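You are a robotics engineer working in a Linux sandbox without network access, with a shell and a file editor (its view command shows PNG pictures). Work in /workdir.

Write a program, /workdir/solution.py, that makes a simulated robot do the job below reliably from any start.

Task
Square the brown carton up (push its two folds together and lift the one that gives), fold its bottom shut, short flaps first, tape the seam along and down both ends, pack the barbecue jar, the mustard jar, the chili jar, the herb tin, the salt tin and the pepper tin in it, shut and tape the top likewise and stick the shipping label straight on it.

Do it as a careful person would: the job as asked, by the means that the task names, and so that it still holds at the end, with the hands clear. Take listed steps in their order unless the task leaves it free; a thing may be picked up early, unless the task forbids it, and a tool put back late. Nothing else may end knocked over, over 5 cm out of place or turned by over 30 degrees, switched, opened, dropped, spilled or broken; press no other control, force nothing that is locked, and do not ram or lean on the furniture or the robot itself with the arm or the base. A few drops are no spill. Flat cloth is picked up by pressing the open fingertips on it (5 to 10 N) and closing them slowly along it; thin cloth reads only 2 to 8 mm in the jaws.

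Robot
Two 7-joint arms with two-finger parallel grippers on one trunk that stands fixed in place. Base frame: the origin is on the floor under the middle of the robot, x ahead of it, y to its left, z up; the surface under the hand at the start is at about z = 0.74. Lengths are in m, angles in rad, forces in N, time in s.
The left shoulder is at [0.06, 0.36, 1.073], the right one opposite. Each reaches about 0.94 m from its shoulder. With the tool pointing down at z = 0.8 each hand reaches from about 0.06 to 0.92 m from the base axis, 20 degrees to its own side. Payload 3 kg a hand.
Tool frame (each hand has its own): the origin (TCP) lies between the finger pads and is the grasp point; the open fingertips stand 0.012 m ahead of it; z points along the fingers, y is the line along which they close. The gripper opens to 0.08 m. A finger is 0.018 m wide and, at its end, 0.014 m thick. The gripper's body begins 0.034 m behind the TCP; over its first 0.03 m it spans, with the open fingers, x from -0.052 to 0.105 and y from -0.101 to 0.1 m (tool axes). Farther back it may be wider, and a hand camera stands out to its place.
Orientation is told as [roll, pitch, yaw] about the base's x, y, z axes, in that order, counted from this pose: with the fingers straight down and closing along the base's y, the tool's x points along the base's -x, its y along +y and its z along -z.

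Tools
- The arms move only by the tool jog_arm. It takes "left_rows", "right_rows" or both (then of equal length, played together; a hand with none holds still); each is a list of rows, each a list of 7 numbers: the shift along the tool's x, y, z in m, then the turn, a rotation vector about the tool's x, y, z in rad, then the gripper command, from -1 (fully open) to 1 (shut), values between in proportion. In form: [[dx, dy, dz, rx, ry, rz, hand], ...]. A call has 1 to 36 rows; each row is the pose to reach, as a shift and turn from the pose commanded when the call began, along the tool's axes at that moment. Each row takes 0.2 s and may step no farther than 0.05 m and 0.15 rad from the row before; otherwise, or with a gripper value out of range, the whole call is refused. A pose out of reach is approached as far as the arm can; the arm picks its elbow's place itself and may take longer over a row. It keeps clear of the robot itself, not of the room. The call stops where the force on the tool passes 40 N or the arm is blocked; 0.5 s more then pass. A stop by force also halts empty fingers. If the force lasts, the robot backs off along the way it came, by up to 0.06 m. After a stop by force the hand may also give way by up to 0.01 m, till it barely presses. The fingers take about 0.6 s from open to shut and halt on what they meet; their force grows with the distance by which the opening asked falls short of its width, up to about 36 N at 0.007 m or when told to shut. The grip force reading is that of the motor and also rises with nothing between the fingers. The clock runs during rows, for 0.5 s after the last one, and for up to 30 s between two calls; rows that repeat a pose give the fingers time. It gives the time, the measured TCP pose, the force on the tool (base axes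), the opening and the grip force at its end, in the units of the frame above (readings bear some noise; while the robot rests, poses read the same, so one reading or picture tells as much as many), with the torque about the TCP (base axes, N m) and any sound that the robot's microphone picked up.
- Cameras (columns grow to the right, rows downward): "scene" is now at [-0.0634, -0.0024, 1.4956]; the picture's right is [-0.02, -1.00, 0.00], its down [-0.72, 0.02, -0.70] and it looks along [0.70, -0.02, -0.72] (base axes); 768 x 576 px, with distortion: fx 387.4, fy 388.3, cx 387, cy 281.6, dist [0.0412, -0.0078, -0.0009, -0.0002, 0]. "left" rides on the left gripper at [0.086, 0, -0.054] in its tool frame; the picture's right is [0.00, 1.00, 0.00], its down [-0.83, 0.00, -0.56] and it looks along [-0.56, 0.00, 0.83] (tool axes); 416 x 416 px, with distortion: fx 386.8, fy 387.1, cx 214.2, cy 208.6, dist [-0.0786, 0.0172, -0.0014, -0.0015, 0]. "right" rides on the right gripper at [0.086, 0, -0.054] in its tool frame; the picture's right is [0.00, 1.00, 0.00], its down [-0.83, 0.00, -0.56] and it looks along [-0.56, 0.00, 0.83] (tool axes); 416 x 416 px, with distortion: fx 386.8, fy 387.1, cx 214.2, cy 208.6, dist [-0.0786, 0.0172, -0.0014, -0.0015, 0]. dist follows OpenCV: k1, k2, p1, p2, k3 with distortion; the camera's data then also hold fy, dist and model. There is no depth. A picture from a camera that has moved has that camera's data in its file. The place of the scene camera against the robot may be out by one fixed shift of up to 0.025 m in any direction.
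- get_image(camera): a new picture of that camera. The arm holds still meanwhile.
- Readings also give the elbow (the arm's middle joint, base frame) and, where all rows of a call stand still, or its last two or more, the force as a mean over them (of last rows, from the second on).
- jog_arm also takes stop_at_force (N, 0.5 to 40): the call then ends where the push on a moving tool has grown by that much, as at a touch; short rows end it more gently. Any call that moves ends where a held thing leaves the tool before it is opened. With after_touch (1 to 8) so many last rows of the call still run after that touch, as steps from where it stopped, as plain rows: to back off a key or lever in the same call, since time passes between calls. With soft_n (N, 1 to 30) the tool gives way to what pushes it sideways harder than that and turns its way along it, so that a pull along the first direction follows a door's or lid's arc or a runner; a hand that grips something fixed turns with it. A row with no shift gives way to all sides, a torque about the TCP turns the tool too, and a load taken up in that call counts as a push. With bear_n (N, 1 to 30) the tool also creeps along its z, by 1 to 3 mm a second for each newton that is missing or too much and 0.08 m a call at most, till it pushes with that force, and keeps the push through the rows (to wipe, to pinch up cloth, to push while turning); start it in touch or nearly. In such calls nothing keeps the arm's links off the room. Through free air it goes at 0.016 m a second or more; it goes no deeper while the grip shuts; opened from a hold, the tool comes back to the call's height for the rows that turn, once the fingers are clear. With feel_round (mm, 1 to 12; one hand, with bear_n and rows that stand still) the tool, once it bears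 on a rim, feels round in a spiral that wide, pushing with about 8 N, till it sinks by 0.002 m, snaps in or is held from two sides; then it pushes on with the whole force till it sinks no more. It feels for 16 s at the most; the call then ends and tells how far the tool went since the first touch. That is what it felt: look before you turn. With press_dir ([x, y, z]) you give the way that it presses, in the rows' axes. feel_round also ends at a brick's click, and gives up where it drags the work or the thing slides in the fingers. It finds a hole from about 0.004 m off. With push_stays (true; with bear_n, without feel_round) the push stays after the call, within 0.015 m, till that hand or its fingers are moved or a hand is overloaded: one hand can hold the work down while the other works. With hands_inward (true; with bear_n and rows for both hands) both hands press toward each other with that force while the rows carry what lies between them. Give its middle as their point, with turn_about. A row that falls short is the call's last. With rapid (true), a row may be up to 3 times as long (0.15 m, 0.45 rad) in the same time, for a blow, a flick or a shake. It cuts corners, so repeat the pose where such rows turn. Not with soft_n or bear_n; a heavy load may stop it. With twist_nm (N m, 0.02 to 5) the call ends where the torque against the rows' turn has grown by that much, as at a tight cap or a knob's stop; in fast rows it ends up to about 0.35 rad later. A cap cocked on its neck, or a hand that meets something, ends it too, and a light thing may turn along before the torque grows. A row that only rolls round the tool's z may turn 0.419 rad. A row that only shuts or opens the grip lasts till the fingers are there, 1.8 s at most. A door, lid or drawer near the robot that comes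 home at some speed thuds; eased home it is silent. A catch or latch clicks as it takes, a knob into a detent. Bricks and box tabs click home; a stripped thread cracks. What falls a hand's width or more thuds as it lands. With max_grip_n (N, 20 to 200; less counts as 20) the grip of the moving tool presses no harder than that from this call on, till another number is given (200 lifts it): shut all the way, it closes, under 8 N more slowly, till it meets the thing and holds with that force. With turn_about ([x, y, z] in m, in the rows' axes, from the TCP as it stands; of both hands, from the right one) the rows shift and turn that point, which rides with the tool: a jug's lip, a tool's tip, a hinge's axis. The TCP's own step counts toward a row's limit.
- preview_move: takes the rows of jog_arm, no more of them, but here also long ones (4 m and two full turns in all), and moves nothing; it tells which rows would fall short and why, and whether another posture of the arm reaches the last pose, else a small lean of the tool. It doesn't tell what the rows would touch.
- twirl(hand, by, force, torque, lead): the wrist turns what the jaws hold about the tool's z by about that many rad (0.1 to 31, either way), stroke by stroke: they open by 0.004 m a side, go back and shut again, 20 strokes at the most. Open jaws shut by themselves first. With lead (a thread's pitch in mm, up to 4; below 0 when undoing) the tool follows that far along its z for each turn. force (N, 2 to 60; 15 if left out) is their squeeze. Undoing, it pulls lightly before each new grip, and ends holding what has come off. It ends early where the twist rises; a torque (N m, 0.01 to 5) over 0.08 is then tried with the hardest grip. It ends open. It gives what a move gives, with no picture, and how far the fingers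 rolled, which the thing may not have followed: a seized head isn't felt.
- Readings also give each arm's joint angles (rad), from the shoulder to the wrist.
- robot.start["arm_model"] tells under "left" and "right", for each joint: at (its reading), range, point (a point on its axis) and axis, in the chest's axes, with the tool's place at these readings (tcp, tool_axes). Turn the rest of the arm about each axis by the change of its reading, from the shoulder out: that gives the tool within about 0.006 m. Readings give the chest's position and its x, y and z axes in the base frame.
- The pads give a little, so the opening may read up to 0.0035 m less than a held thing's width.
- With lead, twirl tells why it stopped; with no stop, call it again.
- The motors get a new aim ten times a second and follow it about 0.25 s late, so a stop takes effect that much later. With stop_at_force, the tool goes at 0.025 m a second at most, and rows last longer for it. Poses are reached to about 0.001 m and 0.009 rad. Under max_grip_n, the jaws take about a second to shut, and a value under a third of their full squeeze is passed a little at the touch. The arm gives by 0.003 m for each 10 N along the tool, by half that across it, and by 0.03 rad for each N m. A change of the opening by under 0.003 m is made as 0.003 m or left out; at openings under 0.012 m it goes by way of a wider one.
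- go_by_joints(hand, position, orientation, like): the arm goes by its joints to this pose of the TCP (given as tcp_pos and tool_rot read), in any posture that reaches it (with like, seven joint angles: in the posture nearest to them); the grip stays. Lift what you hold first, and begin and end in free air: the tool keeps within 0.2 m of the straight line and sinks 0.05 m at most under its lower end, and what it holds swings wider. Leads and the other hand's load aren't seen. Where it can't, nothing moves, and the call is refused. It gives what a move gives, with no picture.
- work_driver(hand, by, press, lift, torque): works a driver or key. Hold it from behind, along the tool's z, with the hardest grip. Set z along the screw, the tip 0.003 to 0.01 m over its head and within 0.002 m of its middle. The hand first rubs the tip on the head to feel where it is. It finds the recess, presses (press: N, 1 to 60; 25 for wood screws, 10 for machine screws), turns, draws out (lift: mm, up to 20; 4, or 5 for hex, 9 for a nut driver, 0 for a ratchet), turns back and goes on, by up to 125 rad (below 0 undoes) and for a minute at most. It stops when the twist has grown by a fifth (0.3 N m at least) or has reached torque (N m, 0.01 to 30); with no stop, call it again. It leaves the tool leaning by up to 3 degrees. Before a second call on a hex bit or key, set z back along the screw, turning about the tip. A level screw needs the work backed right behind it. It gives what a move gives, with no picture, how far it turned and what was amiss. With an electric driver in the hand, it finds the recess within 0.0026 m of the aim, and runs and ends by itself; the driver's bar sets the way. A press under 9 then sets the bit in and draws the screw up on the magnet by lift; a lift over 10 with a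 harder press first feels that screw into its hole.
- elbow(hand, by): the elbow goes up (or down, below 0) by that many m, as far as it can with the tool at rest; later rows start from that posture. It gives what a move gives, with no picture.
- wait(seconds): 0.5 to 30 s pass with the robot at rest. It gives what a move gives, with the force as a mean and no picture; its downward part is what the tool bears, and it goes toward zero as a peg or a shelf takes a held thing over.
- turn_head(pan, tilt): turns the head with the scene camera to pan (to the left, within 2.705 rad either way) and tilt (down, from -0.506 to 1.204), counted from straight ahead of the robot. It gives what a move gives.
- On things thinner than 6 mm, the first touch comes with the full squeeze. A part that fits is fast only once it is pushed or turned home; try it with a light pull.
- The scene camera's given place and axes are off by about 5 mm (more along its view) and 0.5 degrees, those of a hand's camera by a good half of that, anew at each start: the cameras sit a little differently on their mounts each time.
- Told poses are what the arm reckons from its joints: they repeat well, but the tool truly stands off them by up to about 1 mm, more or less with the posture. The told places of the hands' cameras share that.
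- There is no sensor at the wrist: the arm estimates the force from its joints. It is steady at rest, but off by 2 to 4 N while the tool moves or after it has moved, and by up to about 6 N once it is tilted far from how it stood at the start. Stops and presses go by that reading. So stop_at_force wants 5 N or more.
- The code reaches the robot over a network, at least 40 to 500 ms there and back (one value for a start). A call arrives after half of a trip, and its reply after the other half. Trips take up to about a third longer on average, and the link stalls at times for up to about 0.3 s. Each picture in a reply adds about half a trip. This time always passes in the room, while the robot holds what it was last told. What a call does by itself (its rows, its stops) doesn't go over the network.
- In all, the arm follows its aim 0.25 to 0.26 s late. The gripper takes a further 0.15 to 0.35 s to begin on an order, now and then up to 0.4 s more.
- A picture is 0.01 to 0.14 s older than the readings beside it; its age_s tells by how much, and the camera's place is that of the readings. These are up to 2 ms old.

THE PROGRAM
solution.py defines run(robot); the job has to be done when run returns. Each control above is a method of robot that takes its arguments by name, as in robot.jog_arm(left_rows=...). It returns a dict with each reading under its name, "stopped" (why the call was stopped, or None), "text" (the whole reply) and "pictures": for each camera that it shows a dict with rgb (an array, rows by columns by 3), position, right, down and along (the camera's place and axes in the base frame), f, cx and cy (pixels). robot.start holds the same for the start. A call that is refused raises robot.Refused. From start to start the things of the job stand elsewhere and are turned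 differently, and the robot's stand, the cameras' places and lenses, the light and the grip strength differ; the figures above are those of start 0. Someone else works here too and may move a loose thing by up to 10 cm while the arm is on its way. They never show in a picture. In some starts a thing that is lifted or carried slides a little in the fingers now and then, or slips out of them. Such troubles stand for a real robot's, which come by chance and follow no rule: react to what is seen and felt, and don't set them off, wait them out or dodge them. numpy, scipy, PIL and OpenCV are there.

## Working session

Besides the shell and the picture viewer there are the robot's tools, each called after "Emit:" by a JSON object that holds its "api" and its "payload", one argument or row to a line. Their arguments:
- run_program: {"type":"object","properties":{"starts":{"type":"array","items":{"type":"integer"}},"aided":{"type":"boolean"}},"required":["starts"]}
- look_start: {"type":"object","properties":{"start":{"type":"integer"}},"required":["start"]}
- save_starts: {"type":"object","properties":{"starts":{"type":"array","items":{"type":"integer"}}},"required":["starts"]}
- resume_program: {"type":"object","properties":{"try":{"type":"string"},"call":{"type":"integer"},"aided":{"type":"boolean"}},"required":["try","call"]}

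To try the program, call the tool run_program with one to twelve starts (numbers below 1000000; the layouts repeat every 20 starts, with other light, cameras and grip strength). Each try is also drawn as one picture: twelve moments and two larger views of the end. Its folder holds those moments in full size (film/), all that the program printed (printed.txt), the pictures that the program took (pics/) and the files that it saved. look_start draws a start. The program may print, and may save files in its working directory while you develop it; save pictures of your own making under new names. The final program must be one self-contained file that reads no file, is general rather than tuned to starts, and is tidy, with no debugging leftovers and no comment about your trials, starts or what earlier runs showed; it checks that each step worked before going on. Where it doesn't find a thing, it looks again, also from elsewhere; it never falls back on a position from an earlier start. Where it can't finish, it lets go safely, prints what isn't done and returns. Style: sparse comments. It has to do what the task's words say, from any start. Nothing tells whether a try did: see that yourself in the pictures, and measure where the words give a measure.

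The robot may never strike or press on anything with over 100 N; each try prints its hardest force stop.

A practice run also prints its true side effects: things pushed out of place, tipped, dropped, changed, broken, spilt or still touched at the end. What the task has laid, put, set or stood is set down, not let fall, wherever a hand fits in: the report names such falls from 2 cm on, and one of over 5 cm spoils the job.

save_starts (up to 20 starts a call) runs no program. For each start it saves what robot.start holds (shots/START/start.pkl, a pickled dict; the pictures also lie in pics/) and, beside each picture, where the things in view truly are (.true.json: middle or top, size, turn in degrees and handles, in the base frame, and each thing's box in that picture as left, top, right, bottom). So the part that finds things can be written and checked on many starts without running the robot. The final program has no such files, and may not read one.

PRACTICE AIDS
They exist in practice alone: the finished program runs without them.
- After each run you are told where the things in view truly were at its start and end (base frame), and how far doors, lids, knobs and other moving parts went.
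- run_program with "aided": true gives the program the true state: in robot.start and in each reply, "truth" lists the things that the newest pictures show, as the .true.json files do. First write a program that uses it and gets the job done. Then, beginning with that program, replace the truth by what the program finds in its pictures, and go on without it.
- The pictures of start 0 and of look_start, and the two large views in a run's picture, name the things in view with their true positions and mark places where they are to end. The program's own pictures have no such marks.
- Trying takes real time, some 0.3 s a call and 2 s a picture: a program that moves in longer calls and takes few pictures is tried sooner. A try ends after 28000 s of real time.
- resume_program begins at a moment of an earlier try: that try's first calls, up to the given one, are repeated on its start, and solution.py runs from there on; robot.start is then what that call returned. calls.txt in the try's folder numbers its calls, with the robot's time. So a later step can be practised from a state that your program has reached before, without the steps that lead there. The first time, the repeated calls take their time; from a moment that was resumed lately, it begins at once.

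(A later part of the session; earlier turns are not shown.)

```bash
cd /workdir && cat src/10_bot.py src/20_poses.py
```

```text
class Arm:
    """Kinematics of one arm, in the base frame."""

    def __init__(self, start, hand):
        m = start["arm_model"][hand]
        chest, C = np.array(start["chest position"]), np.array(start["chest axes"]).T
        self.at, self.range = np.array(m["at"]), np.array(m["range"])
        self.point = np.array(m["point"]) @ C.T + chest
        self.axis = np.array([unit(C @ a) for a in m["axis"]])
        self.tcp = C @ m["tcp"] + chest
        self.tool = Rotation.from_matrix(C @ np.array(m["tool_axes"]).T).as_matrix()
        self.cross = [np.cross(np.eye(3), a) for a in self.axis]

    def chain(self, q):
        R, t, points, lines = np.eye(3), np.zeros(3), [], []
        for p, a, K, d in zip(self.point, self.axis, self.cross, q - self.at):
            points.append(R @ p + t)
            lines.append(R @ a)
            S = np.eye(3) + math.sin(d) * K + (1 - math.cos(d)) * K @ K
            R, t = R @ S, R @ (p - S @ p) + t
        return R @ self.tcp + t, R @ self.tool, np.array(points), np.array(lines)

    def solve(self, p, R, q, rounds=40):
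        """Joints for a pose, near q; the third one, which sets the elbow's place, stays as it is."""
        q = np.array(q, float)
        lo, hi = self.range.T + [[0.03], [-0.03]]
        lo[3] = 0.5  # a stretched elbow is singular
        for _ in range(rounds):
            pc, Rc, points, lines = self.chain(q)
            e = np.r_[p - pc, 0.3 * rotvec(R @ Rc.T)]
            if norm(e) < 3e-4:
                break
            J = np.vstack([np.cross(lines, pc - points).T, 0.3 * lines.T])
            W = np.clip(np.minimum(q - lo, hi - q) / 0.4, 0.02, 1) * (np.arange(7) != 2)
            dq = W * (J.T @ np.linalg.solve((J * W) @ J.T + 1e-4 * np.eye(6), e))
            q = np.clip(q + dq * min(1, 0.3 / max(np.abs(dq).max(), 1e-9)), lo, hi)
        return q, norm(e)

    def margin(self, q):
        return np.min(np.minimum(q - self.range[:, 0], self.range[:, 1] - q))

    def unwind(self, q, elbow=ELBOW):
        """Postures of the same tool pose, from q on until the third joint is at elbow."""
        p, R = self.chain(q)[:2]
        way = [q]
        for third in np.linspace(q[2], elbow, math.ceil(abs(q[2] - elbow) / 0.1) + 1)[1:]:
            q, error = self.solve(p, R, q + vec(-1, 0, 1, 0, 0, 0, 0) * (third - q[2]), 15)
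            if error > 0.002 or self.margin(q) < min(0.15, self.margin(way[0]) - 0.02):
                break
            way.append(q)
        return way

    def posture(self, p, R, elbow=ELBOW):
        def cost(q, e):
            return 100 * e + 0.3 * abs(q[4]) + 3 * max(0, 0.4 - self.margin(q))
        seeds = ((0, 0), (0, -2.2), (0, 1.6), (1.2, 0.6), (1.2, -1.8), (-1.2, 0.6), (-1.2, -1.8), (2.3, -1), (2.3, 1))
        return min((self.solve(p, R, [0.1, 0.2, elbow, 2.1, q5, 1.1, q7]) for q5, q7 in seeds), key=lambda r: cost(*r))[0]


class Bot:
    """Moves the hands through base-frame poses (position, axes, opening); a missing part stays as it is."""

    def __init__(self, robot):
        self.robot, self.last = robot, robot.start
        self.arm = {h: Arm(robot.start, h) for h in HANDS}
        self.p, self.R, self.w = {}, {}, {h: self.width(h) for h in HANDS}
        self.sounds = ""
        self.sync(*HANDS)

    def call(self, name, **kw):
        reply = getattr(self.robot, name)(**kw)
        if "left_tcp_pos" in reply:
            self.last = reply
        self.sounds += "".join(line for line in reply["text"].splitlines() if "heard" in line)
        return reply

    def heard(self, sound):
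        found, self.sounds = sound in self.sounds, ""
        return found

    def pos(self, h):
        return np.array(self.last[h + "_tcp_pos"], float)

    def rot(self, h):
        return Rotation.from_euler("xyz", self.last[h + "_tool_rot"]).as_matrix() @ TOOL_DOWN

    def joints(self, h):
        return np.array(self.last[h + "_joint angles"], float)

    def force(self, h):
        return np.array(self.last[h + "_contact_force"], float)

    def width(self, h):
        return self.last[h + "_grip_width"]

    def sync(self, *hands):
        for h in hands:
            self.p[h], self.R[h] = self.pos(h), self.rot(h)

    def wait(self, seconds):
        self.call("wait", seconds=seconds)

    def play(self, paths, may_stop=False, **kw):
        """Runs one pose a row; tells whether the move was stopped."""
        n = max(map(len, paths.values()))
        paths = {h: list(path) + [path[-1]] * (n - len(path)) for h, path in paths.items()}
        for i in range(0, n, 36):
            rows = {h + "_rows": [[*(self.R[h].T @ (p - self.p[h])).tolist(), *rotvec(self.R[h].T @ R).tolist(),
                                   float(np.clip(1 - 2 * w / OPEN, -1, 1))] for p, R, w in path[i:i + 36]]
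                    for h, path in paths.items()}
            reply = self.call("jog_arm", **rows, **kw)
            for h, path in paths.items():
                self.p[h], self.R[h], self.w[h] = path[i:i + 36][-1]
            if reply["stopped"] or "out of reach" in reply["text"]:
                self.sync(*paths)
                if not may_stop:
                    raise Trouble("a move fell short (%s)" % (reply["stopped"] or "out of reach"))
                return True
        return False

    def line(self, h, way, step, angle):
        p0, R0, w0 = self.p[h], self.R[h], self.w[h]
        rows = []
        for pose in way if isinstance(way, list) else [way]:
            pose = pose if isinstance(pose, tuple) else (pose,)
            p, R, w = (new if new is not None else old for new, old in zip(pose + (None, None), (p0, R0, w0)))
            rv = rotvec(R0.T @ R)
            n = max(1, math.ceil(norm(p - p0) / step), math.ceil(norm(rv) / angle))
            rows += [(p0 + (p - p0) * k / n, R0 @ Rotation.from_rotvec(rv * k / n).as_matrix(), w) for k in range(1, n + 1)]
            p0, R0, w0 = p, R, w
        return rows

    def go(self, left=None, right=None, step=0.04, angle=0.13, **kw):
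        """Straight lines to a pose or through a list of poses."""
        ways = {h: way for h, way in zip(HANDS, (left, right)) if way is not None}
        return self.play({h: self.line(h, way, step, angle) for h, way in ways.items()}, **kw)

    def shift(self, left=None, right=None, **kw):
        return self.go(*(None if by is None else self.p[h] + by for h, by in zip(HANDS, (left, right))), **kw)

    def grip(self, left=None, right=None, **kw):
        return self.go(*(None if w is None else [(None, None, w)] * 2 for w in (left, right)), **kw)

    def rise(self, z, hands=HANDS):
        low = {h: np.r_[self.p[h][:2], z] for h in hands if self.p[h][2] < z - 0.005}
        if low:
            self.go(**low)

    def swing(self, h, p, R, w):
        """Rows on a straight line, turning the way the joints would."""
        arm = self.arm[h]
        q0, q1 = arm.unwind(self.joints(h))[-1], arm.posture(p, R)
        f = np.linspace(0, 1, 9)
        Rs = [self.R[h]] + [arm.chain(q0 + (q1 - q0) * s)[1] for s in f[1:-1]] + [R]
        stride = norm(p - self.p[h]) / 8 / 0.045
        cost = np.r_[0, np.cumsum([max(stride, norm(rotvec(a.T @ b)) / 0.14, 1e-3) for a, b in zip(Rs, Rs[1:])])]
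        t = np.minimum(np.linspace(0, cost[-1], math.ceil(cost[-1]) + 1)[1:], cost[-1])
        turns = Slerp(cost, Rotation.from_matrix(Rs))(t).as_matrix()
        return [(self.p[h] + (p - self.p[h]) * s, Rk, w) for s, Rk in zip(np.interp(t, cost, f), turns)]

    def travel(self, left=None, right=None):
        """Through free air to poses that may be turned a long way; the hands keep apart while they turn."""
        goals = {h: (*goal, self.w[h])[:3] for h, goal in zip(HANDS, (left, right)) if goal is not None}

        def spread(p):
            lack = max(0.0, 0.3 - (p["left"][1] - p["right"][1]))
            return {h: p[h] + OUTWARD[h] * lack / len(goals) for h in goals} if lack > 0.01 else None

        start, end = spread(self.p), spread({**self.p, **{h: goal[0] for h, goal in goals.items()}})
        if start:
            self.go(**start)
        self.play({h: self.swing(h, end[h] if end else p, R, w) for h, (p, R, w) in goals.items()})
        for h in goals:
            self.settle(h)
        self.sync(*goals)
        self.go(**goals)

    def by_joints(self, h, p, R, q):
        self.call("go_by_joints", hand=h, position=p.tolist(), like=q.tolist(),
                  orientation=Rotation.from_matrix(R @ TOOL_DOWN).as_euler("xyz").tolist())
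        self.sync(h)

    def settle(self, h, elbow=ELBOW, slack=4):
        """Brings an elbow that has drifted back, in short steps so that the tool stays put."""
        way, p, R = self.arm[h].unwind(self.joints(h), elbow), self.p[h], self.R[h]
        if len(way) > slack:
            for k in np.linspace(0, len(way) - 1, math.ceil((len(way) - 1) / 6) + 1)[1:]:
                self.by_joints(h, p, R, way[round(k)])

    def elbows_up(self):
        for h in HANDS:
            _, shoulder, _, elbow, wrist = self.arm[h].chain(self.joints(h))[2][:5]
            line = unit(wrist - shoulder)
            if unit(np.cross(line, elbow - shoulder)) @ unit(np.cross(line, Z)) < cos(25):
                self.call("elbow", hand=h, by=0.3)

    def repose(self, h, p, R, elbow=ELBOW):
        self.by_joints(h, p, R, self.arm[h].posture(p, R, elbow))

    def bear(self, h, force, stays=False):
        """Presses straight down from a touch."""
        self.play({h: [(self.p[h], self.R[h], self.w[h])] * 4}, bear_n=force,
                  press_dir=(self.R[h].T @ -Z).tolist(), push_stays=stays)
        self.sync(h)


def raised(pose, by):
    return (pose[0] + Z * by, *pose[1:])


def moved(pose, by):
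    return (pose[0] + by, *pose[1:])


def fingers(tips, inward, lean, w=SHUT):
    """Fingers down, the camera outward, the hand leaning outward; tips is the middle of their ends."""
    R = axes(inward * sin(lean) - Z * cos(lean), -inward)
    return tips - R[:, 2] * TIP, R, w


def on_flap(hinge, inward, deg, r, lean, inside=False):
    """Shut fingers r from the hinge of a flap that is folded deg inward."""
    along, outer = Z * cos(deg) + inward * sin(deg), Z * sin(deg) - inward * cos(deg)
    R = fingers(hinge, inward, lean)[1]
    corner = PAD * abs(R[:, 0] @ outer)
    if inside:
        tips = hinge + r * along - outer * corner
    elif deg >= -lean:
        tips = hinge + r * along + outer * (CARD + corner)
    else:  # the flap's edge rides on the fingers' side
        tips = hinge + FLAP * along + outer * CARD + R[:, 0] * PAD + R[:, 2] * (FLAP - r)
    return fingers(tips, inward, lean)


def hinges(box, kind):
    """Hinge and inward direction of the left hand's flap and of the right hand's."""
    if kind == "long":
        return [(box.at(0, s * HALF_W, -CARD), -s * box.side) for s in (1, -1)]
    return [(box.at(s * HALF_L, 0, -0.0072), -s * box.d) for s in (1, -1)]


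def flap_arc(hinge, keys, inside=False):
    return [on_flap(*hinge, *k, inside) for k in [keys[0]] + blend(keys, (6, 0.01, 6))]


def squaring(flat, deg, press=0.0, firm=1.0):
    """Both hands while the flat carton's walls stand at deg: the left one backs the fold that stays down."""
    u = -flat.side
    wall, out = u * cos(deg) + Z * sin(deg), u * sin(deg) - Z * cos(deg)
    squeeze = firm * np.interp(deg, [2, 6, 12, 25, 40, 80], [0.015, 0.015, 0.008, 0.004, 0.002, 0.0])
    fold = flat.at(0, FOLD - np.interp(deg, [2, 70], [0, 0.11]), CARD)

    lean = np.interp(deg, [42, 72], [0, 27])
    p, R, _ = fingers(fold + Z * (0.017 * sin(lean)), u, lean)
    p = p + R[:, 0] * PAD
    overlap = max((p + R @ corner - fold) @ out + CARD for corner in (vec(-PAD, 0, TIP), vec(-0.052, 0, -0.045)))
    left = p + u * (squeeze - (overlap / sin(deg) if deg > 50 else CARD * sin(deg))), R, 0.05

    lean = np.interp(deg, [20, 95], [8.6, 49])
    off = CARD * max(sin(lean), sin(deg - lean)) + 0.007 * max(0, sin(deg - lean - 90))
    p, R, _ = fingers(fold + u * (2 * HALF_L - squeeze) + wall * (2 * HALF_W - press), -u, -lean)
    return left, (p + R[:, 0] * (PAD + off) + R[:, 2] * np.interp(deg, [2, 20], [0.0045, 0.006]), R, 0.05)


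def pinching(middle, across, half, roll, tilt, w):
    """Level hands with their fingertips on opposite walls, wrists raised; across points from left to right."""
    poses = []
    for z in (across, -across):
        R = turn(across, roll) @ axes(z, Z) @ turn(Y, -tilt * cos(roll))
        poses.append((middle - z * (half + PAD * abs(sin(tilt * cos(roll)))) - R[:, 2] * TIP, R, w))
    return poses


def gun_pose(box, s, z, rise):
    """The gun with its roller at (s, z) over the seam and its handle rise degrees above the way back."""
    R = axes(box.side, Z * sin(rise) - box.d * cos(rise))
    return box.at(s, 0, z) - R @ ROLLER, R @ turn(Y, -GUN_LEAN), SHUT


def on_gun(gun, z, lean=GUN_LEAN):
    return gun.at(z=z), down(gun.heading) @ turn(Y, -lean)


def slot(name):
    """Jars stand in a row on the left, tins on the right; the middle ones come last."""
    k = list(ITEMS).index(name)
    return (-0.077, 0.077, 0.0)[k % 3], (0.044, -0.030)[k // 3]


def packing_lean(name):
    """Over the left row the hand leans so that its camera clears the flap."""
    return -20 if slot(name)[1] > 0 else 0


def packing(box, name, depth):
    """The hand sets an item down; at the ends it rolls inward to clear the wall, and the item rights itself."""
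    s, l = slot(name)
    roll = np.sign(s) * (12 if "jar" in name else 15)
    up = Z * cos(roll) - box.d * sin(roll)
    foot = box.at(s, l, (0.0072 if s else CARD) - box.top) + Z * 0.025 * abs(sin(roll))
    return foot + up * (ITEMS[name] - depth), axes(-up, box.side) @ turn(Y, -packing_lean(name))


def label_pose(p, heading, pitch, w):
    ahead = vec(cos(heading), sin(heading), 0)
    return p, axes(ahead * cos(pitch) - Z * sin(pitch), np.cross(Z, ahead)), w
```

```bash
cd /workdir && cat src/28_view.py src/29_shapes.py src/30_eyes.py
```

```text
# Log of red and of blue over green, with the table as white: under glare, in full; the tolerance; the brightness.
COLOURS = {"white": ((0.0, 0.03), (0.03, -0.04), 0.08, (0.5, 9)),
           "dark": ((0.02, 0.0), (-0.06, 0.1), 0.1, (0, 0.52)),
           "card": ((0.16, -0.23), (0.27, -0.42), 0.075, (0.05, 1.15)),
           "tape": ((0.33, -0.5), (0.44, -0.85), 0.09, (0.2, 1.2)),
           "barbecue jar": ((0.2, 0.02), (0.6, -0.11), 0.11, (0.1, 0.66)),
           "mustard jar": ((0.2, -0.95), (0.26, -2.2), 0.13, (0.4, 9)),
           "chili jar": ((0.75, -0.03), (1.35, -0.35), 0.18, (0.35, 9)),
           "herb tin": ((-0.22, -0.13), (-0.68, -0.5), 0.14, (0.15, 1.1)),
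           "salt tin": ((-0.2, 0.3), (-0.55, 0.65), 0.15, (0.25, 9))}
COLOURS["pepper tin"], COLOURS["red"] = COLOURS["dark"], COLOURS["chili jar"]


def lattice(*spans):
    return np.stack(np.meshgrid(*spans, indexing="ij"), -1).reshape(-1, len(spans)).astype(float)


def about(middle, reach, step):
    return middle + np.arange(-round(reach / step), round(reach / step) + 1) * step


def ring(s, l, z, r, degrees=range(0, 360, 15)):
    return np.array([(s + r * cos(a), l + r * sin(a), z) for a in degrees])


def whiteness(rgb):
    """The colour of the table, which is the brightest wide thing in view."""
    pixels = np.asarray(rgb, float).reshape(-1, 3)
    pixels = pixels[pixels[:, 2] >= np.percentile(pixels[:, 2], 75)]
    unclipped = pixels[pixels.max(axis=1) < 250]
    tint = np.median(unclipped if len(unclipped) > 500 else pixels, axis=0)
    return tint * np.median(pixels[:, 2]) / tint[2]


class View:
    """One picture without its distortion; hidden holds the corners of convex things that block the sight."""

    def __init__(self, picture, white, shift, hidden=()):
        self.focal, self.centre = vec(picture["f"], picture["fy"]), vec(picture["cx"], picture["cy"])
        self.axes = np.array([picture[k] for k in ("right", "down", "along")], float)
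        self.origin = np.array(picture["position"], float) + shift @ self.axes
        K = np.vstack([np.c_[np.diag(self.focal), self.centre], Z])
        rgb = np.asarray(picture["rgb"], np.float32)
        full = cv2.undistort(np.dstack([rgb, np.ones_like(rgb[..., 0])]), K, np.array(picture["dist"], float))
        self.rgb = cv2.GaussianBlur(full[..., :3], (0, 0), 0.8) / white.astype(np.float32) + 0.01
        self.tint = np.log(self.rgb[..., [0, 2]] / self.rgb[..., 1:2])
        self.seen = cv2.erode((full[..., 3] > 0.99) * (1 - self.cover(hidden)), np.ones((5, 5)), borderValue=0)
        self.layers, self.on_hand = {}, len(hidden) > 0

    def project(self, points):
        q = (points - self.origin) @ self.axes.T
        return q[..., :2] / np.maximum(q[..., 2:], 0.02) * self.focal + self.centre

    def cover(self, parts):
        mask = np.zeros(self.rgb.shape[:2], np.uint8)
        for part in parts:
            cv2.fillConvexPoly(mask, cv2.convexHull(self.project(part).round().astype(np.int32)), 1)
        return mask

    def layer(self, colours):
        """How well each pixel has one of the colours, from 0 to 1."""
        if colours not in self.layers:
            light, likes = self.rgb.max(axis=2), []
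            for name in colours.split(", "):
                a, b, tolerance, (low, high) = COLOURS[name]
                line, off = np.subtract(b, a), self.tint - a
                off = np.linalg.norm(off - np.clip(off @ line / (line @ line), 0, 1)[..., None] * line, axis=2)
                lit = np.clip(np.minimum(light - low, high - light) / 0.1 + 0.5, 0, 1) if low else np.clip((high - light) / 0.1 + 0.5, 0, 1)
                likes.append(lit / (1 + (off / np.hypot(tolerance, 0.01 / light)) ** 6))
            self.layers[colours] = np.max(likes, axis=0).astype(np.float32)
        return self.layers[colours]

    def pick(self, image, pixels):
        u, v = pixels.round().astype(int).T
        return image[np.clip(v, 0, image.shape[0] - 1), np.clip(u, 0, image.shape[1] - 1)].T

    def read(self, colours, points):
        """The layer at points in space; NaN where they are out of sight."""
        pixels = self.project(points)
        return np.where(self.pick(self.seen, pixels), self.pick(self.layer(colours), pixels), np.nan)

    def outline(self, parts):
        """Points on the rim of what the parts cover, as weights of their corners, and the rim's outward normals."""
        corners, first, mixes, normals = self.project(np.vstack(parts)), 0, [], []
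        for part in parts:
            hull = first + cv2.convexHull(corners[first:first + len(part)].astype(np.float32), returnPoints=False).ravel()
            first += len(part)
            for i, j in zip(hull, np.roll(hull, -1)):
                du, dv = corners[j] - corners[i]
                length = math.hypot(du, dv)
                n = math.ceil(min(length, 900) / 5) if length > 0.7 else 0
                mix = np.zeros((n, len(corners)))
                mix[:, j] = (np.arange(n) + 0.5) / max(n, 1)
                mix[:, i] = 1 - mix[:, j]
                mixes.append(mix)
                normals += [(dv / length, -du / length) for _ in range(n)]
        mix, normals = np.vstack(mixes), np.array(normals).reshape(-1, 2)
        beside = mix @ corners + 2.5 * normals
        keep = self.pick(self.cover(parts) * self.seen, beside) == 0
        return mix[keep], normals[keep]

    def edges(self, colours, pixels, normals, reach):
        """How far along each normal the colour ends, and how clearly."""
        if not len(pixels):
            return np.zeros((2, 0))
        steps = np.arange(-reach - 4, reach + 5)
        u, v = (pixels[:, None] + steps[:, None] * normals[:, None]).astype(np.float32).transpose(2, 0, 1)
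        like, seen, rgb = (cv2.remap(image, u, v, cv2.INTER_LINEAR) for image in (self.layer(colours), self.seen, self.rgb))
        drop = np.maximum(like[:, :-8] + like[:, 2:-6] - like[:, 6:-2] - like[:, 8:], 0) / 2 * seen[:, 8:] * seen[:, :-8]
        slope = np.linalg.norm(rgb[:, 2:] - rgb[:, :-2], axis=2)[:, 2:-2]
        k = np.argmax(drop * np.sqrt(slope[:, 1:-1]) / (1 + (steps[4:-4] / reach) ** 2), axis=1)
        rows = np.arange(len(k))
        a, b, c = (slope[rows, k + i] for i in range(3))
        return k - reach + np.clip((c - a) / np.maximum(2 * (2 * b - a - c), 1e-3), -1, 1), drop[rows, k]


def fit(views, colours, shape, start, spread, reaches=(24, 12, 6, 3)):
    """Changes the numbers of a shape till its outline lies on the colour's edges; also gives the share that does."""
    q, spread = np.array(start, float), np.array(spread, float)
    for reach in np.repeat(reaches, 2):
        parts = shape(*q)
        corners = np.array([np.vstack(parts)] + [np.vstack(shape(*(q + d))) for d in np.diag(spread * 0.01)])
        rows = []
        for view in views:
            mix, normals = view.outline(parts)
            pixels = mix @ view.project(corners)
            rates = ((pixels[1:] - pixels[0]) * normals).sum(axis=2).T / 0.01
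            rows.append(np.column_stack([*view.edges(colours, pixels[0], normals, reach), view.pick(view.seen, pixels[0]), rates]))
        rows = np.vstack(rows)
        (gaps, clear, seen), rates, step = rows.T[:3], rows[:, 3:], np.zeros(len(q))
        for scale in (reach, reach / 2, reach / 4):
            weight = (seen * clear ** 2 / (1 + ((gaps - rates @ step) / scale) ** 2) ** 2 / scale ** 2)[:, None] * rates
            step = np.linalg.solve(weight.T @ rates + np.eye(len(q)), weight.T @ gaps + (start - q) / spread)
        q += step * spread
    return q, seen @ ((clear > 0.3) & (abs(gaps - rates @ step) < 2)) / max(seen.sum(), 0.4 * len(seen), 10)


def placed(spots, points):
    """The points of a thing for each of its spots (x, y, heading)."""
    (a, b, z), (c, s) = points.T, (f(np.radians(spots[:, 2:])) for f in (np.cos, np.sin))
    return np.stack([spots[:, :1] + a * c - b * s, spots[:, 1:2] + a * s + b * c, TABLE + z + 0 * c], -1)


def locate(marks, spots):
    """The best of the spots for marks of (view, colours, wanted or not, points), and its score up to 1."""
    scores = []
    for view, colours, wanted, points in marks:
        like = view.read(colours, placed(spots, points))
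        scores.append(np.nan_to_num(like if wanted else 1 - like, nan=0.3).mean(axis=1))
    score = np.prod(scores, axis=0) ** (2 / len(marks))
    best = (score >= score.max() * 0.97) & (np.linalg.norm(spots[:, :2] - spots[score.argmax(), :2], axis=1) < 0.03)
    return Place(*spots[best].mean(axis=0)), float(score.max())


def fit_at(views, colours, shape, place, rest, spread, reaches=(24, 12, 6, 3)):
    return fit(views, colours, shape, (*place.key(), *rest), (0.03, 0.03, 8, *spread), reaches)


def search(views, colours, shape, guess, rest=(), spread=(), reach=0.14, turns=30, margin=0.01):
    """Fits a shape of (x, y, heading, *rest) at the guess or, failing that, anywhere within reach of it."""
    near = fit_at(views, colours, shape, guess, rest, spread)
    if near[1] > 0.75:
        return near
    marks, parts = [], shape(*guess.key(), *rest)
    for view in views:
        mix, normals = view.outline(parts)
        some = slice(None, None, len(mix) // 40 + 1)
        for wanted, by in ((True, -margin), (False, margin)):
            points = mix[some] @ np.vstack(parts) + normals[some] @ view.axes[:2] * by
            marks.append((view, colours, wanted, np.column_stack([*guess.local(points), points[:, 2] - TABLE])))
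    spots = lattice(about(guess.x, reach, margin), about(guess.y, reach, margin), about(guess.heading, turns, 10))
    far = fit_at(views, colours, shape, locate(marks, spots)[0], rest, spread, (12, 6, 3))
    return near if near[1] >= far[1] else far


PAD_OUTLINE = np.array([(x, y, 9.6) for x, y in ((8.2, 30), (8.2, -0.5), (0.2, -0.6), (-4, -0.5), (-7.6, 0.3), (-14, 2.8),
                                                  (-29, 9.1), (-29, 40))]) / 1000  # as the hand's camera sees it
FINGER = lattice((-0.012, 0.012), (-0.001, 0.03), (-0.03, 0.013))
TABLE_DEPTH, TABLE_HALF = 0.7, 0.7


def both(half):
    return -half, half


def flat_shape(x, y, heading):
    return [Place(x, y, heading).world(lattice(both(0.1362), both(FOLD - 0.002), (0.001, 0.0115)))]


def walls(*along):
    """Corners of the four walls, which meet at their inner faces."""
    return np.vstack([lattice(both(HALF_L + a), both(HALF_W + CARD - a), along) for a in (0, CARD)])


def tube_shape(x, y, heading, lean):
    l, z, s = walls(*both(0.1362)).T
    return [Place(x, y, heading).world(np.c_[s, l + z * sin(lean), z + HALF_W + CARD])]


def box_shape(top, x, y, heading, skew, *flaps):
    """The flaps are the left and the right long one, then the far and the near short one."""
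    parts = [walls(-top, -0.003)]
    long, short = (HALF_W, 0.002, HALF_L - 0.0025), (HALF_L, 0.0062, HALF_W - 0.0025)
    for inward, (off, below, half), deg in zip((-Y, Y, -X, X), (long, long, short, short), flaps):
        frame = [Z * cos(deg) + inward * sin(deg), Z * sin(deg) - inward * cos(deg), np.cross(Z, inward)]
        parts.append(lattice((0, 0.0857), both(CARD / 2), both(half)) @ frame - inward * (off + CARD / 2) - Z * below)
    return [Place(x, y, heading, top).world(part + part[:, 1:2] * X * sin(skew)) for part in parts]


def gun_shape(x, y, heading):
    """The red parts: the roll's hub and the handle."""
    gun = Place(x, y, heading)
    return [gun.world(ring(0.0677, 0.026, 0.058, 0.0352)), gun.world(lattice((-0.117, 0.01), both(0.0104), (0.014, 0.046)))]


def label_shape(z, x, y, heading):
    return [Place(x, y, heading).world(lattice(both(LABEL_L / 2), both(LABEL_W / 2), [z]))]


def table_shape(x, y, heading):
    return [Place(x, y, heading).world(lattice((0, TABLE_DEPTH), both(TABLE_HALF), (-0.025, 0)))]


def finger_shape(p, R, w, outline):
    return [p + (outline + Y * w / 2) * (1, s, 1) @ R.T for s in (1, -1)]


class Eyes:
    """Finds things in views; each finder gives None for a thing that it doesn't see."""

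    def __init__(self, bot):
        self.bot = bot
        self.white, self.shifts = {}, {camera: [] for camera in ("scene", *HANDS)}

    def look(self, *cameras):
        return [self.view(camera) for camera in cameras]

    def view(self, camera, gauge=None):
        """The camera's true place is gauged on the outline of something known: a hand's on its open fingertips."""
        bot, hidden = self.bot, []
        picture = bot.call("get_image", camera=camera)["pictures"][camera]
        white, shifts = self.white.setdefault(camera, whiteness(picture["rgb"])), self.shifts[camera]
        if camera in HANDS:
            pose = bot.pos(camera), bot.rot(camera), bot.width(camera)
            hidden = finger_shape(*pose, FINGER)
            if pose[2] > 0.074 and len(shifts) < 9:
                gauge = "dark", finger_shape(*pose, PAD_OUTLINE), (0.004, 0.004, 0.006)
        if gauge:
            colours, parts, spread = gauge
            raw = View(picture, white, np.zeros(3))
            shift, share = fit([raw], colours, lambda *by: [part - by @ raw.axes for part in parts], (0, 0, 0), spread)
            if share > 0.3 and norm(shift / spread) < 4:
                shifts.append((share, *shift))
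        best = sorted(shifts)[len(shifts) // 2:] or [(0, 0, 0, 0)]
        return View(picture, white, np.median(best, axis=0)[1:], hidden)

    def gauged_scene(self, flat):
        return self.view("scene", ("card", flat_shape(*flat.key()), (0.012, 0.012, 0.012)))

    def table(self, views, guess):
        q, share = search(views, "white", table_shape, guess, reach=0.2, turns=20, margin=0.02)
        return Place(*q) if share > 0.25 else None

    def flat(self, views, guess):
        q, share = search(views, "card", flat_shape, guess, reach=0.3, turns=40, margin=0.02)
        return Place(*q) if share > 0.5 else None

    def tube(self, views, guess):
        q, share = search(views, "card", tube_shape, guess, [0], [8])
        return Place(*q[:3]) if share > 0.45 and abs(q[3]) < 15 else None

    def box(self, views, guess):
        """Where the outline doesn't fit the flaps that are expected, other angles are tried for each."""
        def fitted(how, place, flaps):
            return how(views, "card, tape", partial(box_shape, guess.top), place, (0, *flaps), (2, *(15 if a < 88 else 1 for a in flaps)))

        q, share = fitted(search, guess, guess.flaps)
        for k, deg in lattice(range(4), (-60, 0, 45, 90)) if share < 0.75 else ():
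            other = fitted(fit_at, Place(*q[:3]), np.where(np.arange(4) == k, deg, q[4:]))
            if other[1] > share + 0.03:
                q, share = other
        return Place(*q[:3], guess.top, q[4:]) if share > 0.55 else None

    def gun(self, views, guess, reach=0.16):
        q, share = search(views, "red", gun_shape, guess, reach=reach, turns=90)
        return Place(*q) if share > 0.55 else None

    def gun_sits_true(self):
        """Whether the handle's edges are where they belong in the right hand's picture."""
        view, p, R = self.view("right"), self.bot.pos("right"), self.bot.rot("right") @ turn(Y, GUN_LEAN)
        on, beside = (view.read("red", p + lattice(about(0.054, 0.008, 0.002), both(y), [-0.0142]) @ R.T) for y in (0.0075, 0.0135))
        return np.nan_to_num(on).mean() > 0.4 > np.nan_to_num(beside).mean()

    def label(self, views, guess, z=FEEDER, reach=0.16):
        q, share = search(views, "white", partial(label_shape, z), guess, reach=reach, turns=50, margin=0.008)
        return Place(*q) if share > 0.5 else None

    def leaflet(self, views, guess):
        """By the pattern of its nine drawings; gives the middle of its lower edge."""
        drawings = np.vstack([lattice((0.156, 0.055, -0.05), (0.226, 0.139)), (-0.154, 0.228), (0.107, 0.05), (-0.1, 0.05)])
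        paper = np.vstack([lattice((0.205, 0.106, 0.002, -0.102, -0.2), (0.226,)), lattice((0.205, -0.115, -0.155, -0.195), (0.139,)),
                           lattice((0.18, 0.03, -0.025, -0.18), (0.03, 0.07)), lattice((0.16, 0.055), (0.093, 0.183))])
        drawings = (drawings[:, None] + lattice(both(0.014), both(0.01))).reshape(-1, 2)
        l, up = np.vstack([drawings, paper, paper]).T
        bright = np.arange(len(l)) >= len(drawings)
        spots = lattice(about(guess.x, 0.2, 0.008), about(guess.y, 0.3, 0.008), about(guess.heading, 24, 4))
        view = views[0]
        blue = view.pick(view.rgb[..., 2], view.project(placed(spots, np.c_[up * sin(30), l, up * cos(30)])))
        match = (blue[:, bright].mean(axis=1) - blue[:, ~bright].mean(axis=1)) * bright.std() / (blue.std(axis=1) + 0.01)
        return Place(*spots[match.argmax()]) if match.max() > 0.75 else None

    def item(self, views, name, spots, base=0.0):
        """By its lid, at one of the spots; the lid's far rim tells it from the body, which has the same colour."""
        view, z = views[0], base + ITEMS[name]
        away = np.degrees(np.arctan2(*(spots - view.origin[:2]).T[::-1]))
        lid = np.vstack([ring(0, 0, z, 0.019, range(0, 360, 30)), ring(0, 0, z, 0.008, range(0, 360, 90))])
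        place, score = locate([(view, name, True, lid), (view, name, False, ring(0, 0, z, 0.032, range(-105, 106, 15)))], np.c_[spots, away])
        q, share = fit([view], name, lambda x, y: [ring(x, y, TABLE + z, 0.0247)], (place.x, place.y), (0.005, 0.005), (6, 3))
        return Place(*q) if score > 0.55 and share > 0.3 else None

    def taped(self, view, box, points):
        """The share of the points on the carton that have another colour than the card on both sides."""
        pixels = [view.project(box.world(points + Y * l)) for l in (0, -0.048, 0.048)]
        middle, *sides = (np.c_[view.pick(view.tint, p).T, 0.2 * np.log(view.pick(view.rgb[..., 1], p))] for p in pixels)
        return np.mean((np.linalg.norm(middle - sides, axis=2).min(axis=0) > 0.08) * view.pick(view.seen, pixels[0]))
```

```bash
cd /workdir && cat src/35_tape.py && sed -n 1,330p src/40_job.py
```

```text
class TapeRun:
    """One strip: up the far wall, back along the seam and down the near wall.

    A key is (s, z, rise, force, facing): the roller's place, the handle's rise, the push and the degrees by
    which the pressed face's normal is turned from up. The faces are placed by the force that they give."""

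    END = HALF_L + CARD
    TAIL = 0.046

    def __init__(self, bot, box):
        self.bot, self.box = bot, box
        self.proud = {90: 0.0, 0: 0.0, -90: 0.0}
        self.key = self.free = self.width = None

    def normal(self, facing):
        return Z * cos(facing) + self.box.d * sin(facing)

    def give(self, rise, facing):
        lever = np.cross(gun_pose(self.box, 0, 0, rise)[0] - self.box.at(), self.normal(facing))
        return 0.0004 + 0.0004 * abs(sin(facing)) + 0.03 * norm(lever) ** 2

    def pose(self, s, z, rise, force, facing):
        s += np.interp(s, [-0.1, 0.1], [-self.proud[-90], self.proud[90]])
        return moved(gun_pose(self.box, s, z + self.proud[0], rise), -self.normal(facing) * force * self.give(rise, facing))

    def roll(self, *keys):
        self.bot.play({"right": [self.pose(*k) for k in blend([self.key, *keys], (0.008, 0.006, 3, 2, 23))]})
        self.key = keys[-1]

    def felt(self):
        return (self.bot.force("right") - self.free) @ self.normal(self.key[4])

    def pried(self):
        return self.bot.width("right") - self.width

    def push(self, more):
        _, _, rise, _, facing = self.key
        self.proud[facing] -= np.clip(more * self.give(rise, facing), -0.005, 0.005)
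        self.roll(self.key)

    def settle(self, slack=1.8):
        """To the key's force, or to as much as the grip bears before the handle pries it open."""
        for _ in range(7):
            lack = self.key[3] - self.felt()
            if self.pried() > 0.0012:
                self.push(-2)
            elif lack < -slack or (lack > slack and self.pried() < 0.0003):
                self.push(0.8 * lack)
            else:
                return
        raise Trouble("the roller doesn't find the carton")

    def catch(self):
        """Pushes harder till the tape is heard to take."""
        for _ in range(9):
            if self.bot.heard("rip") or self.pried() > 0.0005 or self.felt() > 8:
                return
            self.push(1.2)
        raise Trouble("the roller doesn't find the carton")

    def approach(self):
        bot, wall = self.bot, self.END + ROLLER_R
        self.key = (wall + 0.012, -self.TAIL, 88, 0, 90)
        bot.travel(right=self.pose(wall + 0.012, 0.03, 85, 0, 90))
        bot.settle("right", 0.0, 1)  # turns the shoulder out of the handle's way

    def start(self):
        bot, wall = self.bot, self.END + ROLLER_R
        bot.go(right=self.pose(*self.key), step=0.02)
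        self.free, self.width, bot.sounds = bot.force("right"), bot.width("right"), ""
        self.roll((wall, -self.TAIL, 90, 5, 90))
        self.catch()
        if self.pried() < 0.0003 and self.felt() < 7:
            self.push(1.2)
        self.roll((wall, -0.018, 90, 5, 90))
        self.catch()
        self.roll((wall, -0.002, 90, 5, 90), (wall - 0.01, ROLLER_R + 0.002, 88, 0, 45), (self.END - 0.009, ROLLER_R + 0.002, 84, 0, 0))
        self.free = np.r_[self.free[:2], min(self.free[2], bot.force("right")[2])]
        self.roll((self.END - 0.009, ROLLER_R, 84, 8, 0))
        self.settle()
        self.roll((self.END - 0.03, ROLLER_R, 80, 8, 0))
        self.settle()

    def along(self):
        for s, rise in ((0.085, 58), (0.02, 48), (-0.05, 44), (0.015 - self.END, 42)):
            self.roll((s, ROLLER_R, rise, 8, 0))
            self.settle()

    def finish(self):
        """The roller comes off the edge before it presses again; it would wedge on it otherwise."""
        bot, wall = self.bot, -self.END - ROLLER_R
        self.roll((-self.END, ROLLER_R, 38, 8, 0), (wall - 0.003, 0.002, 30, 0, -45), (wall - 0.007, -0.012, 25, 0, -90))
        self.free = bot.force("right")
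        self.roll((wall, -0.012, 25, 6, -90))
        self.settle()
        for z in (-0.03, -self.TAIL):
            self.roll((wall, z, 24, 7, -90))
            self.settle()
        bot.heard("snap")
        for rise in (46, 52, 57, 62):
            self.roll((wall, -self.TAIL, rise, 5, -90))
            if bot.heard("snap"):
                break
        p = bot.p["right"] - self.box.d * 0.025
        bot.go(right=[p, p - self.box.side * 0.05 + Z * 0.11], step=0.025)


class Job:
    """Every step looks first and can be taken up again after a trouble."""

    GRASP_DEPTH = 0.005
    HOVER = TABLE + 0.22

    def __init__(self, robot):
        self.bot = Bot(robot)
        self.eyes = Eyes(self.bot)
        self.shoulder = self.bot.arm["left"].point[1, :2]
        self.items, self.packed = {}, []
        self.table = self.leaflet = self.flat = self.site = self.box = self.gun = self.gun_home = self.label = None
        self.held, self.has_label = None, False

    def steps(self):
        return [("find the things", self.find_things),
                ("clear the work place", self.clear_site),
                ("square the carton up", self.square),
                ("stand the carton on its head", self.stand_up),
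                ("turn the carton to the work place", self.line_up),
                ("fold the bottom shut", partial(self.shut, 112)),
                ("tape the bottom", self.tape),
                ("put the tape gun back", self.tidy_gun),
                ("turn the carton upright", self.flip),
                ("open the top flaps", self.open_top),
                *(("pack the " + name, partial(self.pack, name)) for name in ITEMS),
                ("fold the top shut", partial(self.shut, 103)),
                ("tape the top", self.tape),
                ("put the tape gun back again", self.tidy_gun),
                ("stick the label on", self.stick_label),
                ("take the hands away", self.park)]

    def attempt(self, name, step):
        for _ in range(4):
            try:
                step()
                return True
            except (Trouble, self.bot.robot.Refused) as trouble:
                print("%s: %s" % (name, trouble))
            try:
                self.let_go()
            except (Trouble, self.bot.robot.Refused) as trouble:
                print("letting go: %s" % trouble)
        return False

    def let_go(self):
        """Puts down what the hands hold and lifts them clear."""
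        bot = self.bot
        bot.sync(*HANDS)
        if self.held and bot.width("left") > 0.04:
            p, R = self.held
            bot.rise(p[2] + 0.18, ["left"])
            bot.travel((p + Z * 0.18, R))
            self.set_down(p, R)
        self.held = None
        armed = self.gun_home and bot.w["right"] == SHUT and bot.width("right") > 0.014
        hands = ["left"] if armed else HANDS
        bot.go(**{h: [(None, None, min(bot.width(h) + 0.02, OPEN))] * 2 for h in (["left"] if self.has_label else hands)})
        bot.shift(**{h: (Z - bot.R[h][:, 2]) * 0.03 for h in hands}, step=0.02, may_stop=True)
        bot.rise(TABLE + 0.3, hands)
        if armed:
            roller = bot.p["right"] + bot.R["right"] @ turn(Y, GUN_LEAN) @ ROLLER
            bot.shift(right=self.box.d * 0.02 * np.sign(self.box.local(roller)[0]), may_stop=True)
            bot.shift(right=Z * max(self.box.at(z=0.07)[2] - roller[2], 0))
            self.return_gun()

    # Finding things

    def park(self):
        self.bot.rise(1.06)
        self.bot.travel((vec(0.3, 0.5, 1.13), down()), (vec(0.3, -0.5, 1.13), down()))

    def seek(self, what, guess, stand, cameras, see, close=0.04):
        """Looks from a stand over the thing till it is where it was expected; else from higher up, then with the head."""
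        for _ in range(4):
            stand(guess)
            found = see(self.eyes.look(*cameras), guess)
            if found and found.gap(guess) < close:
                return found
            if not found:
                self.bot.shift(**{h: Z * 0.12 for h in cameras}, may_stop=True)
                found = see(self.eyes.look(*cameras), guess)
            if not found:
                self.park()
                found = see(self.eyes.look("scene"), guess)
            guess = found or guess
        raise Trouble("can't find " + what)

    def survey(self, what, see):
        """With the head, turned another way each time that it sees nothing."""
        for pan, tilt in ((0, 0.85), (0.3, 0.95), (-0.3, 0.95)):
            self.bot.call("turn_head", pan=pan, tilt=tilt)
            found = see(self.eyes.look("scene"))
            if found:
                return found
        raise Trouble("can't find " + what)

    def find_things(self):
        eyes = self.eyes
        self.park()
        self.flat = self.survey("the carton", lambda views: eyes.flat(views, Place(0.52, 0)))
        self.find_flat()
        self.park()
        views = [eyes.gauged_scene(self.flat)]

        def find(what, see):
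            return see(views) or self.survey(what, see)

        table = self.table = find("the table", lambda v: eyes.table(v, Place(self.flat.x - 0.2, self.flat.y - 0.05)))
        self.gun = find("the tape gun", lambda v: eyes.gun(v, Place(*table.at(0.25, -0.3)[:2]), 0.3))
        self.leaflet = find("the leaflet", lambda v: eyes.leaflet(v, Place(*table.at(0.5)[:2])))
        beside_gun = Place(*self.gun.at(0.058, -0.17)[:2])
        self.label = eyes.label(views, beside_gun) or beside_gun
        self.items = {name: find("the " + name, lambda v: eyes.item(v, name, self.item_spots())).xy for name in ITEMS}

        x = float(np.clip(min(max(table.x + 0.22, 0.5), self.leaflet.x - 0.225), 0.46, 0.57))
        y = float(np.clip(self.flat.y, np.interp(x, [0.46, 0.51, 0.53, 0.57], [-0.02, -0.06, -0.06, -0.03]), 0.03))
        self.site = Place(x, y, 28 - (x - 0.52) * 140 - (y + 0.03) * 70)  # where both arms reach every side

    def find_flat(self):
        def stand(flat):
            self.bot.rise(1.0)
            self.bot.travel(*((vec(flat.x - 0.15, flat.y + s * 0.14, 1.07), down(), OPEN) for s in (1, -1)))

        self.flat = self.seek("the flat carton", self.flat, stand, HANDS, self.eyes.flat, 0.06)

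    def stand_over(self, box, lateral=0.165, up=0.216):
        if box.heading > 60:
            box, up = Place(box.x, box.y, 0, box.top), up + 0.06
        self.bot.rise(box.at(z=up - 0.1)[2])
        self.bot.travel(*((box.at(0, s * lateral, up), axes(-Z, s * box.side), OPEN) for s in (1, -1)))

    def stand_beside(self, box, hand="right"):
        out = box.side * OUTWARD[hand][1]
        self.bot.rise(box.at(z=0.1)[2], [hand])
        self.bot.travel(**{hand: (box.at(z=0.2) + out * 0.27, axes(-Z * cos(12) - out * sin(12), out), OPEN)})

    def find_tube(self):
        self.box = self.seek("the squared carton", self.box, partial(self.stand_over, lateral=0.2, up=0.36), HANDS, self.eyes.tube)

    def find_box(self, flaps=None, hand=None):
        box = Place(*self.box.key(), self.box.top, self.box.flaps if flaps is None else flaps)
        stand, cameras = (partial(self.stand_beside, hand=hand), [hand]) if hand else (self.stand_over, HANDS)
        self.box = self.seek("the carton", box, stand, cameras, self.eyes.box)

    def find_gun(self):
        def stand(gun):
            self.bot.rise(self.HOVER, ["right"])
            self.bot.travel(right=(gun.at(-0.02, 0, 0.25), down(gun.heading), 0.06))

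        self.gun = self.seek("the tape gun", self.gun, stand, ["right"], self.eyes.gun)

    def find_label(self):
        def stand(label):
            self.bot.rise(self.HOVER, ["right"])
            self.bot.travel(right=(label.at(-0.04, 0, FEEDER + 0.18), down(label.heading), 0.06))

        self.label = self.seek("the label", self.label, stand, ["right"], self.eyes.label)

    def item_spots(self):
        spots = self.table.world(lattice(np.arange(0, TABLE_DEPTH, 0.005), np.arange(-0.3, TABLE_HALF, 0.005), [0]))[:, :2]
        return spots[self.gun.local(spots)[1] > 0.1]

    def find_item(self, name, leans):
        """Also notes where its neighbours are."""
        spots = self.item_spots()

        def see(views, _):
            for other in set(self.items) - {name, *self.packed}:
                found = self.eyes.item(views, other, spots[np.linalg.norm(spots - self.items[other], axis=1) < 0.13])
                if found and views[0].on_hand:
                    self.items[other] = found.xy
            return self.eyes.item(views, name, spots)

        self.items[name] = self.seek("the " + name, Place(*self.items[name]), lambda place: self.hover(name, place.xy, leans),
                                     ["left"], see).xy

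    # Jars and tins

    def drag_path(self):
        """The flat carton goes clear of the gun first, then straight and level with the work place."""
        y = max(self.flat.y, self.gun.at(0.071, 0.03)[1] + 0.054 + FOLD + 0.07)
        keys = [self.flat.key(), (self.flat.x, y, self.flat.heading), (self.site.x, y, 0)]
        return [self.flat] + [Place(*k) for k in blend(keys, (0.012, 0.012, 3))]

    def in_the_way(self, p, spare=0.0):
        """Whether an item at p (or at each of them) would be hit by the carton or by a hand that works on it."""
        s, l = self.site.local(p)
        hit = (np.hypot(s, l) < 0.275 + spare) | ((abs(s) < 0.08 + spare) & (abs(l) < 0.35 + spare))
        if self.box is None:
            for flat in self.drag_path():
                s, l = flat.local(p)
                hit |= np.hypot(np.maximum(abs(s) - 0.134, 0), np.maximum(abs(l) - FOLD, 0)) < 0.042 + spare
            hit |= (abs(s) < 0.14 + spare) & (abs(l) < FOLD + 0.10 + spare)
            hit |= (abs(s) < 0.06 + spare) & (abs(l) < FOLD + 0.175 + spare)
        return hit

    def others(self, name):
        return np.array([p for n, p in self.items.items() if n != name and n not in self.packed]).reshape(-1, 2)

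    def free_spot(self, name):
        spots = self.table.world(lattice(np.arange(0.06, TABLE_DEPTH - 0.1, 0.01), np.arange(0, TABLE_HALF - 0.06, 0.01), [0]))[:, :2]
        reach = np.linalg.norm(spots - self.shoulder, axis=1)
        s, l = self.leaflet.local(spots)
        spots = spots[(reach > 0.35) & (reach < 0.74) & ((s < -0.07) | (l > 0.29)) & ~self.in_the_way(spots, 0.012)]
        room = np.linalg.norm(spots[:, None] - self.others(name), axis=2).min(axis=1, initial=1.0)
        if not (room > 0.08).any():
            raise Trouble("no room to set the %s aside" % name)
        cost = np.linalg.norm(spots - self.items[name], axis=1) + 5 * np.maximum(0.1 - room, 0) + (room <= 0.08)
        return spots[np.argmin(cost)]

    def grasp_point(self, name, p):
        return np.r_[p, TABLE + ITEMS[name] - self.GRASP_DEPTH]

    def grasp(self, name, p, leans, like=-50):
        """How much room the hand lacks at an item at p, and the yaw and lean at which it lacks least."""
        rest = [(q, TABLE + ITEMS[n]) for n, q in self.items.items() if n != name and n not in self.packed]
        bearing = math.degrees(math.atan2(*(p - self.shoulder)[::-1]))

        def lack(yaw, lean):
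            R = down(yaw) @ turn(Y, -lean)
            points = self.grasp_point(name, p) + HAND_POINTS @ R.T
            gaps = [np.hypot(np.maximum(np.linalg.norm(points[:, :2] - q, axis=1) - 0.026, 0),
                             np.maximum(points[:, 2] - top, 0)).min() for q, top in rest]
            s, l = self.leaflet.local(points)
            gaps.append(np.maximum(0.577 * (points[:, 2] - TABLE) - s, abs(l) - 0.21).min() - 0.012)
            if self.box is not None:
                s, l = self.box.local(points)
                gaps.append(np.maximum(abs(s) - 0.2, abs(l) - 0.165).min())
            reach = norm(p - 0.21 * R[:2, 2] - self.shoulder)
            return max(0.008 - min(gaps), 0) + max(0.325 - reach, reach - 0.78, 0)

        options = [(lack(yaw, lean), yaw, lean) for yaw in bearing + np.arange(-170, 81, 10) for lean in leans]
        return min(options, key=lambda o: 2e4 * o[0] + abs(o[1] - like) + 5 * abs(o[2]))

    def hover(self, name, p, leans):
        _, yaw, lean = self.grasp(name, p, leans)
        self.bot.rise(self.HOVER, ["left"])
        self.bot.travel((np.r_[p, self.HOVER], down(yaw) @ turn(Y, -lean), 0.076))
        return yaw, lean

    def pick(self, name, leans):
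        bot = self.bot
        yaw, lean = self.hover(name, self.items[name], leans)
        p = self.grasp_point(name, self.items[name])
        bot.go(p + Z * 0.03)
        bot.go(p, stop_at_force=10)
        bot.grip(SHUT)
        if not 0.043 < bot.width("left") < 0.056:
            raise Trouble("missed the " + name)
        self.held = p, bot.R["left"]
        return yaw, lean

    def set_down(self, p, R):
        """Lowers what the left hand holds till it stands, and lets go."""
        bot = self.bot
        bot.go((p + Z * 0.018, R), step=0.03)
        bot.go(p - Z * 0.003, step=0.003, stop_at_force=6, may_stop=True)
        bot.grip(max(bot.width("left"), 0.049) + 0.009)
        self.held = None
        bot.go([bot.p["left"] + Z * 0.02 - R[:, 1] * R[2, 1] * 0.02, np.r_[p[:2] - R[:2, 2] * 0.03, self.HOVER]])

    def set_aside(self, name):
        leans = range(-25, 26, 5)
        self.find_item(name, leans)
        spot = self.free_spot(name)
        yaw, lean = self.pick(name, leans)
        start = self.bot.p["left"]
        R = down(self.grasp(name, spot, [lean], yaw)[1]) @ turn(Y, -lean)
        way = start[:2] + np.linspace(0, 1, 30)[:, None] * (spot - start[:2])
        crowded = np.linalg.norm(way[:, None] - self.others(name), axis=2).min(initial=1.0) < 0.1
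        lift = Z * (0.09 if crowded else 0.025)
        end = np.r_[spot, start[2]]
        self.bot.go([start + lift] * 2 + [(end + lift, R)] * 2, step=0.03)
        self.items[name] = spot
        self.set_down(end, R)

    def awkward(self, name):
        return self.grasp(name, self.items[name], [packing_lean(name)])[0] > 0.004

    def clear_site(self):
        for name in sorted(self.items, key=lambda n: -self.items[n][1]):
            if self.in_the_way(self.items[name]) or self.awkward(name):
                self.set_aside(name)

    def is_packed(self, name):
        """Whether the left hand's camera sees it standing in the carton."""
        inside = self.box.world(lattice(about(0, 0.099, 0.003), about(0, 0.063, 0.003), [0]))[:, :2]
        return self.eyes.item(self.eyes.look("left"), name, inside, 0.006) is not None

    def pack(self, name):
        bot, leans = self.bot, [packing_lean(name)]
        self.stand_beside(self.box)
        self.find_item(name, leans)
        if self.awkward(name):
            self.set_aside(name)
            self.find_item(name, leans)
        self.pick(name, leans)
        high = TABLE + 0.17 + ITEMS[name]
        bot.rise(high, ["left"])
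        self.find_box(hand="right")
        p, R = packing(self.box, name, self.GRASP_DEPTH)
        bot.travel((np.r_[p[:2], high], R))
        self.set_down(p, R)
        if not self.is_packed(name):
            raise Trouble("it doesn't stand in the carton")
        self.packed.append(name)

    # The carton

    def drag(self):
        bot, path = self.bot, self.drag_path()
        if path[0].gap(path[-1]) < 0.01 and abs(path[0].heading) < 4:
            return
        left, right = ([(flat.at(0, s * 0.11, z + 0.009), axes(-Z, s * flat.side), 0.03) for flat in path]
                       for s, z in ((1, 0.0107), (-1, 0.0137)))
        bot.travel(raised(left[0], 0.16), raised(right[0], 0.16))
        bot.go(raised(left[0], 0.012), raised(right[0], 0.012))
        bot.go([left[0]] * 2 + left, [right[0]] * 2 + right, step=0.006)
        self.flat = path[-1]
        self.find_flat()
        if self.flat.gap(path[-1]) > 0.025 or abs(self.flat.heading) > 8:
            raise Trouble("the carton didn't come along")

    def square(self):
        bot, self.box = self.bot, None
        self.find_flat()
        self.drag()
```

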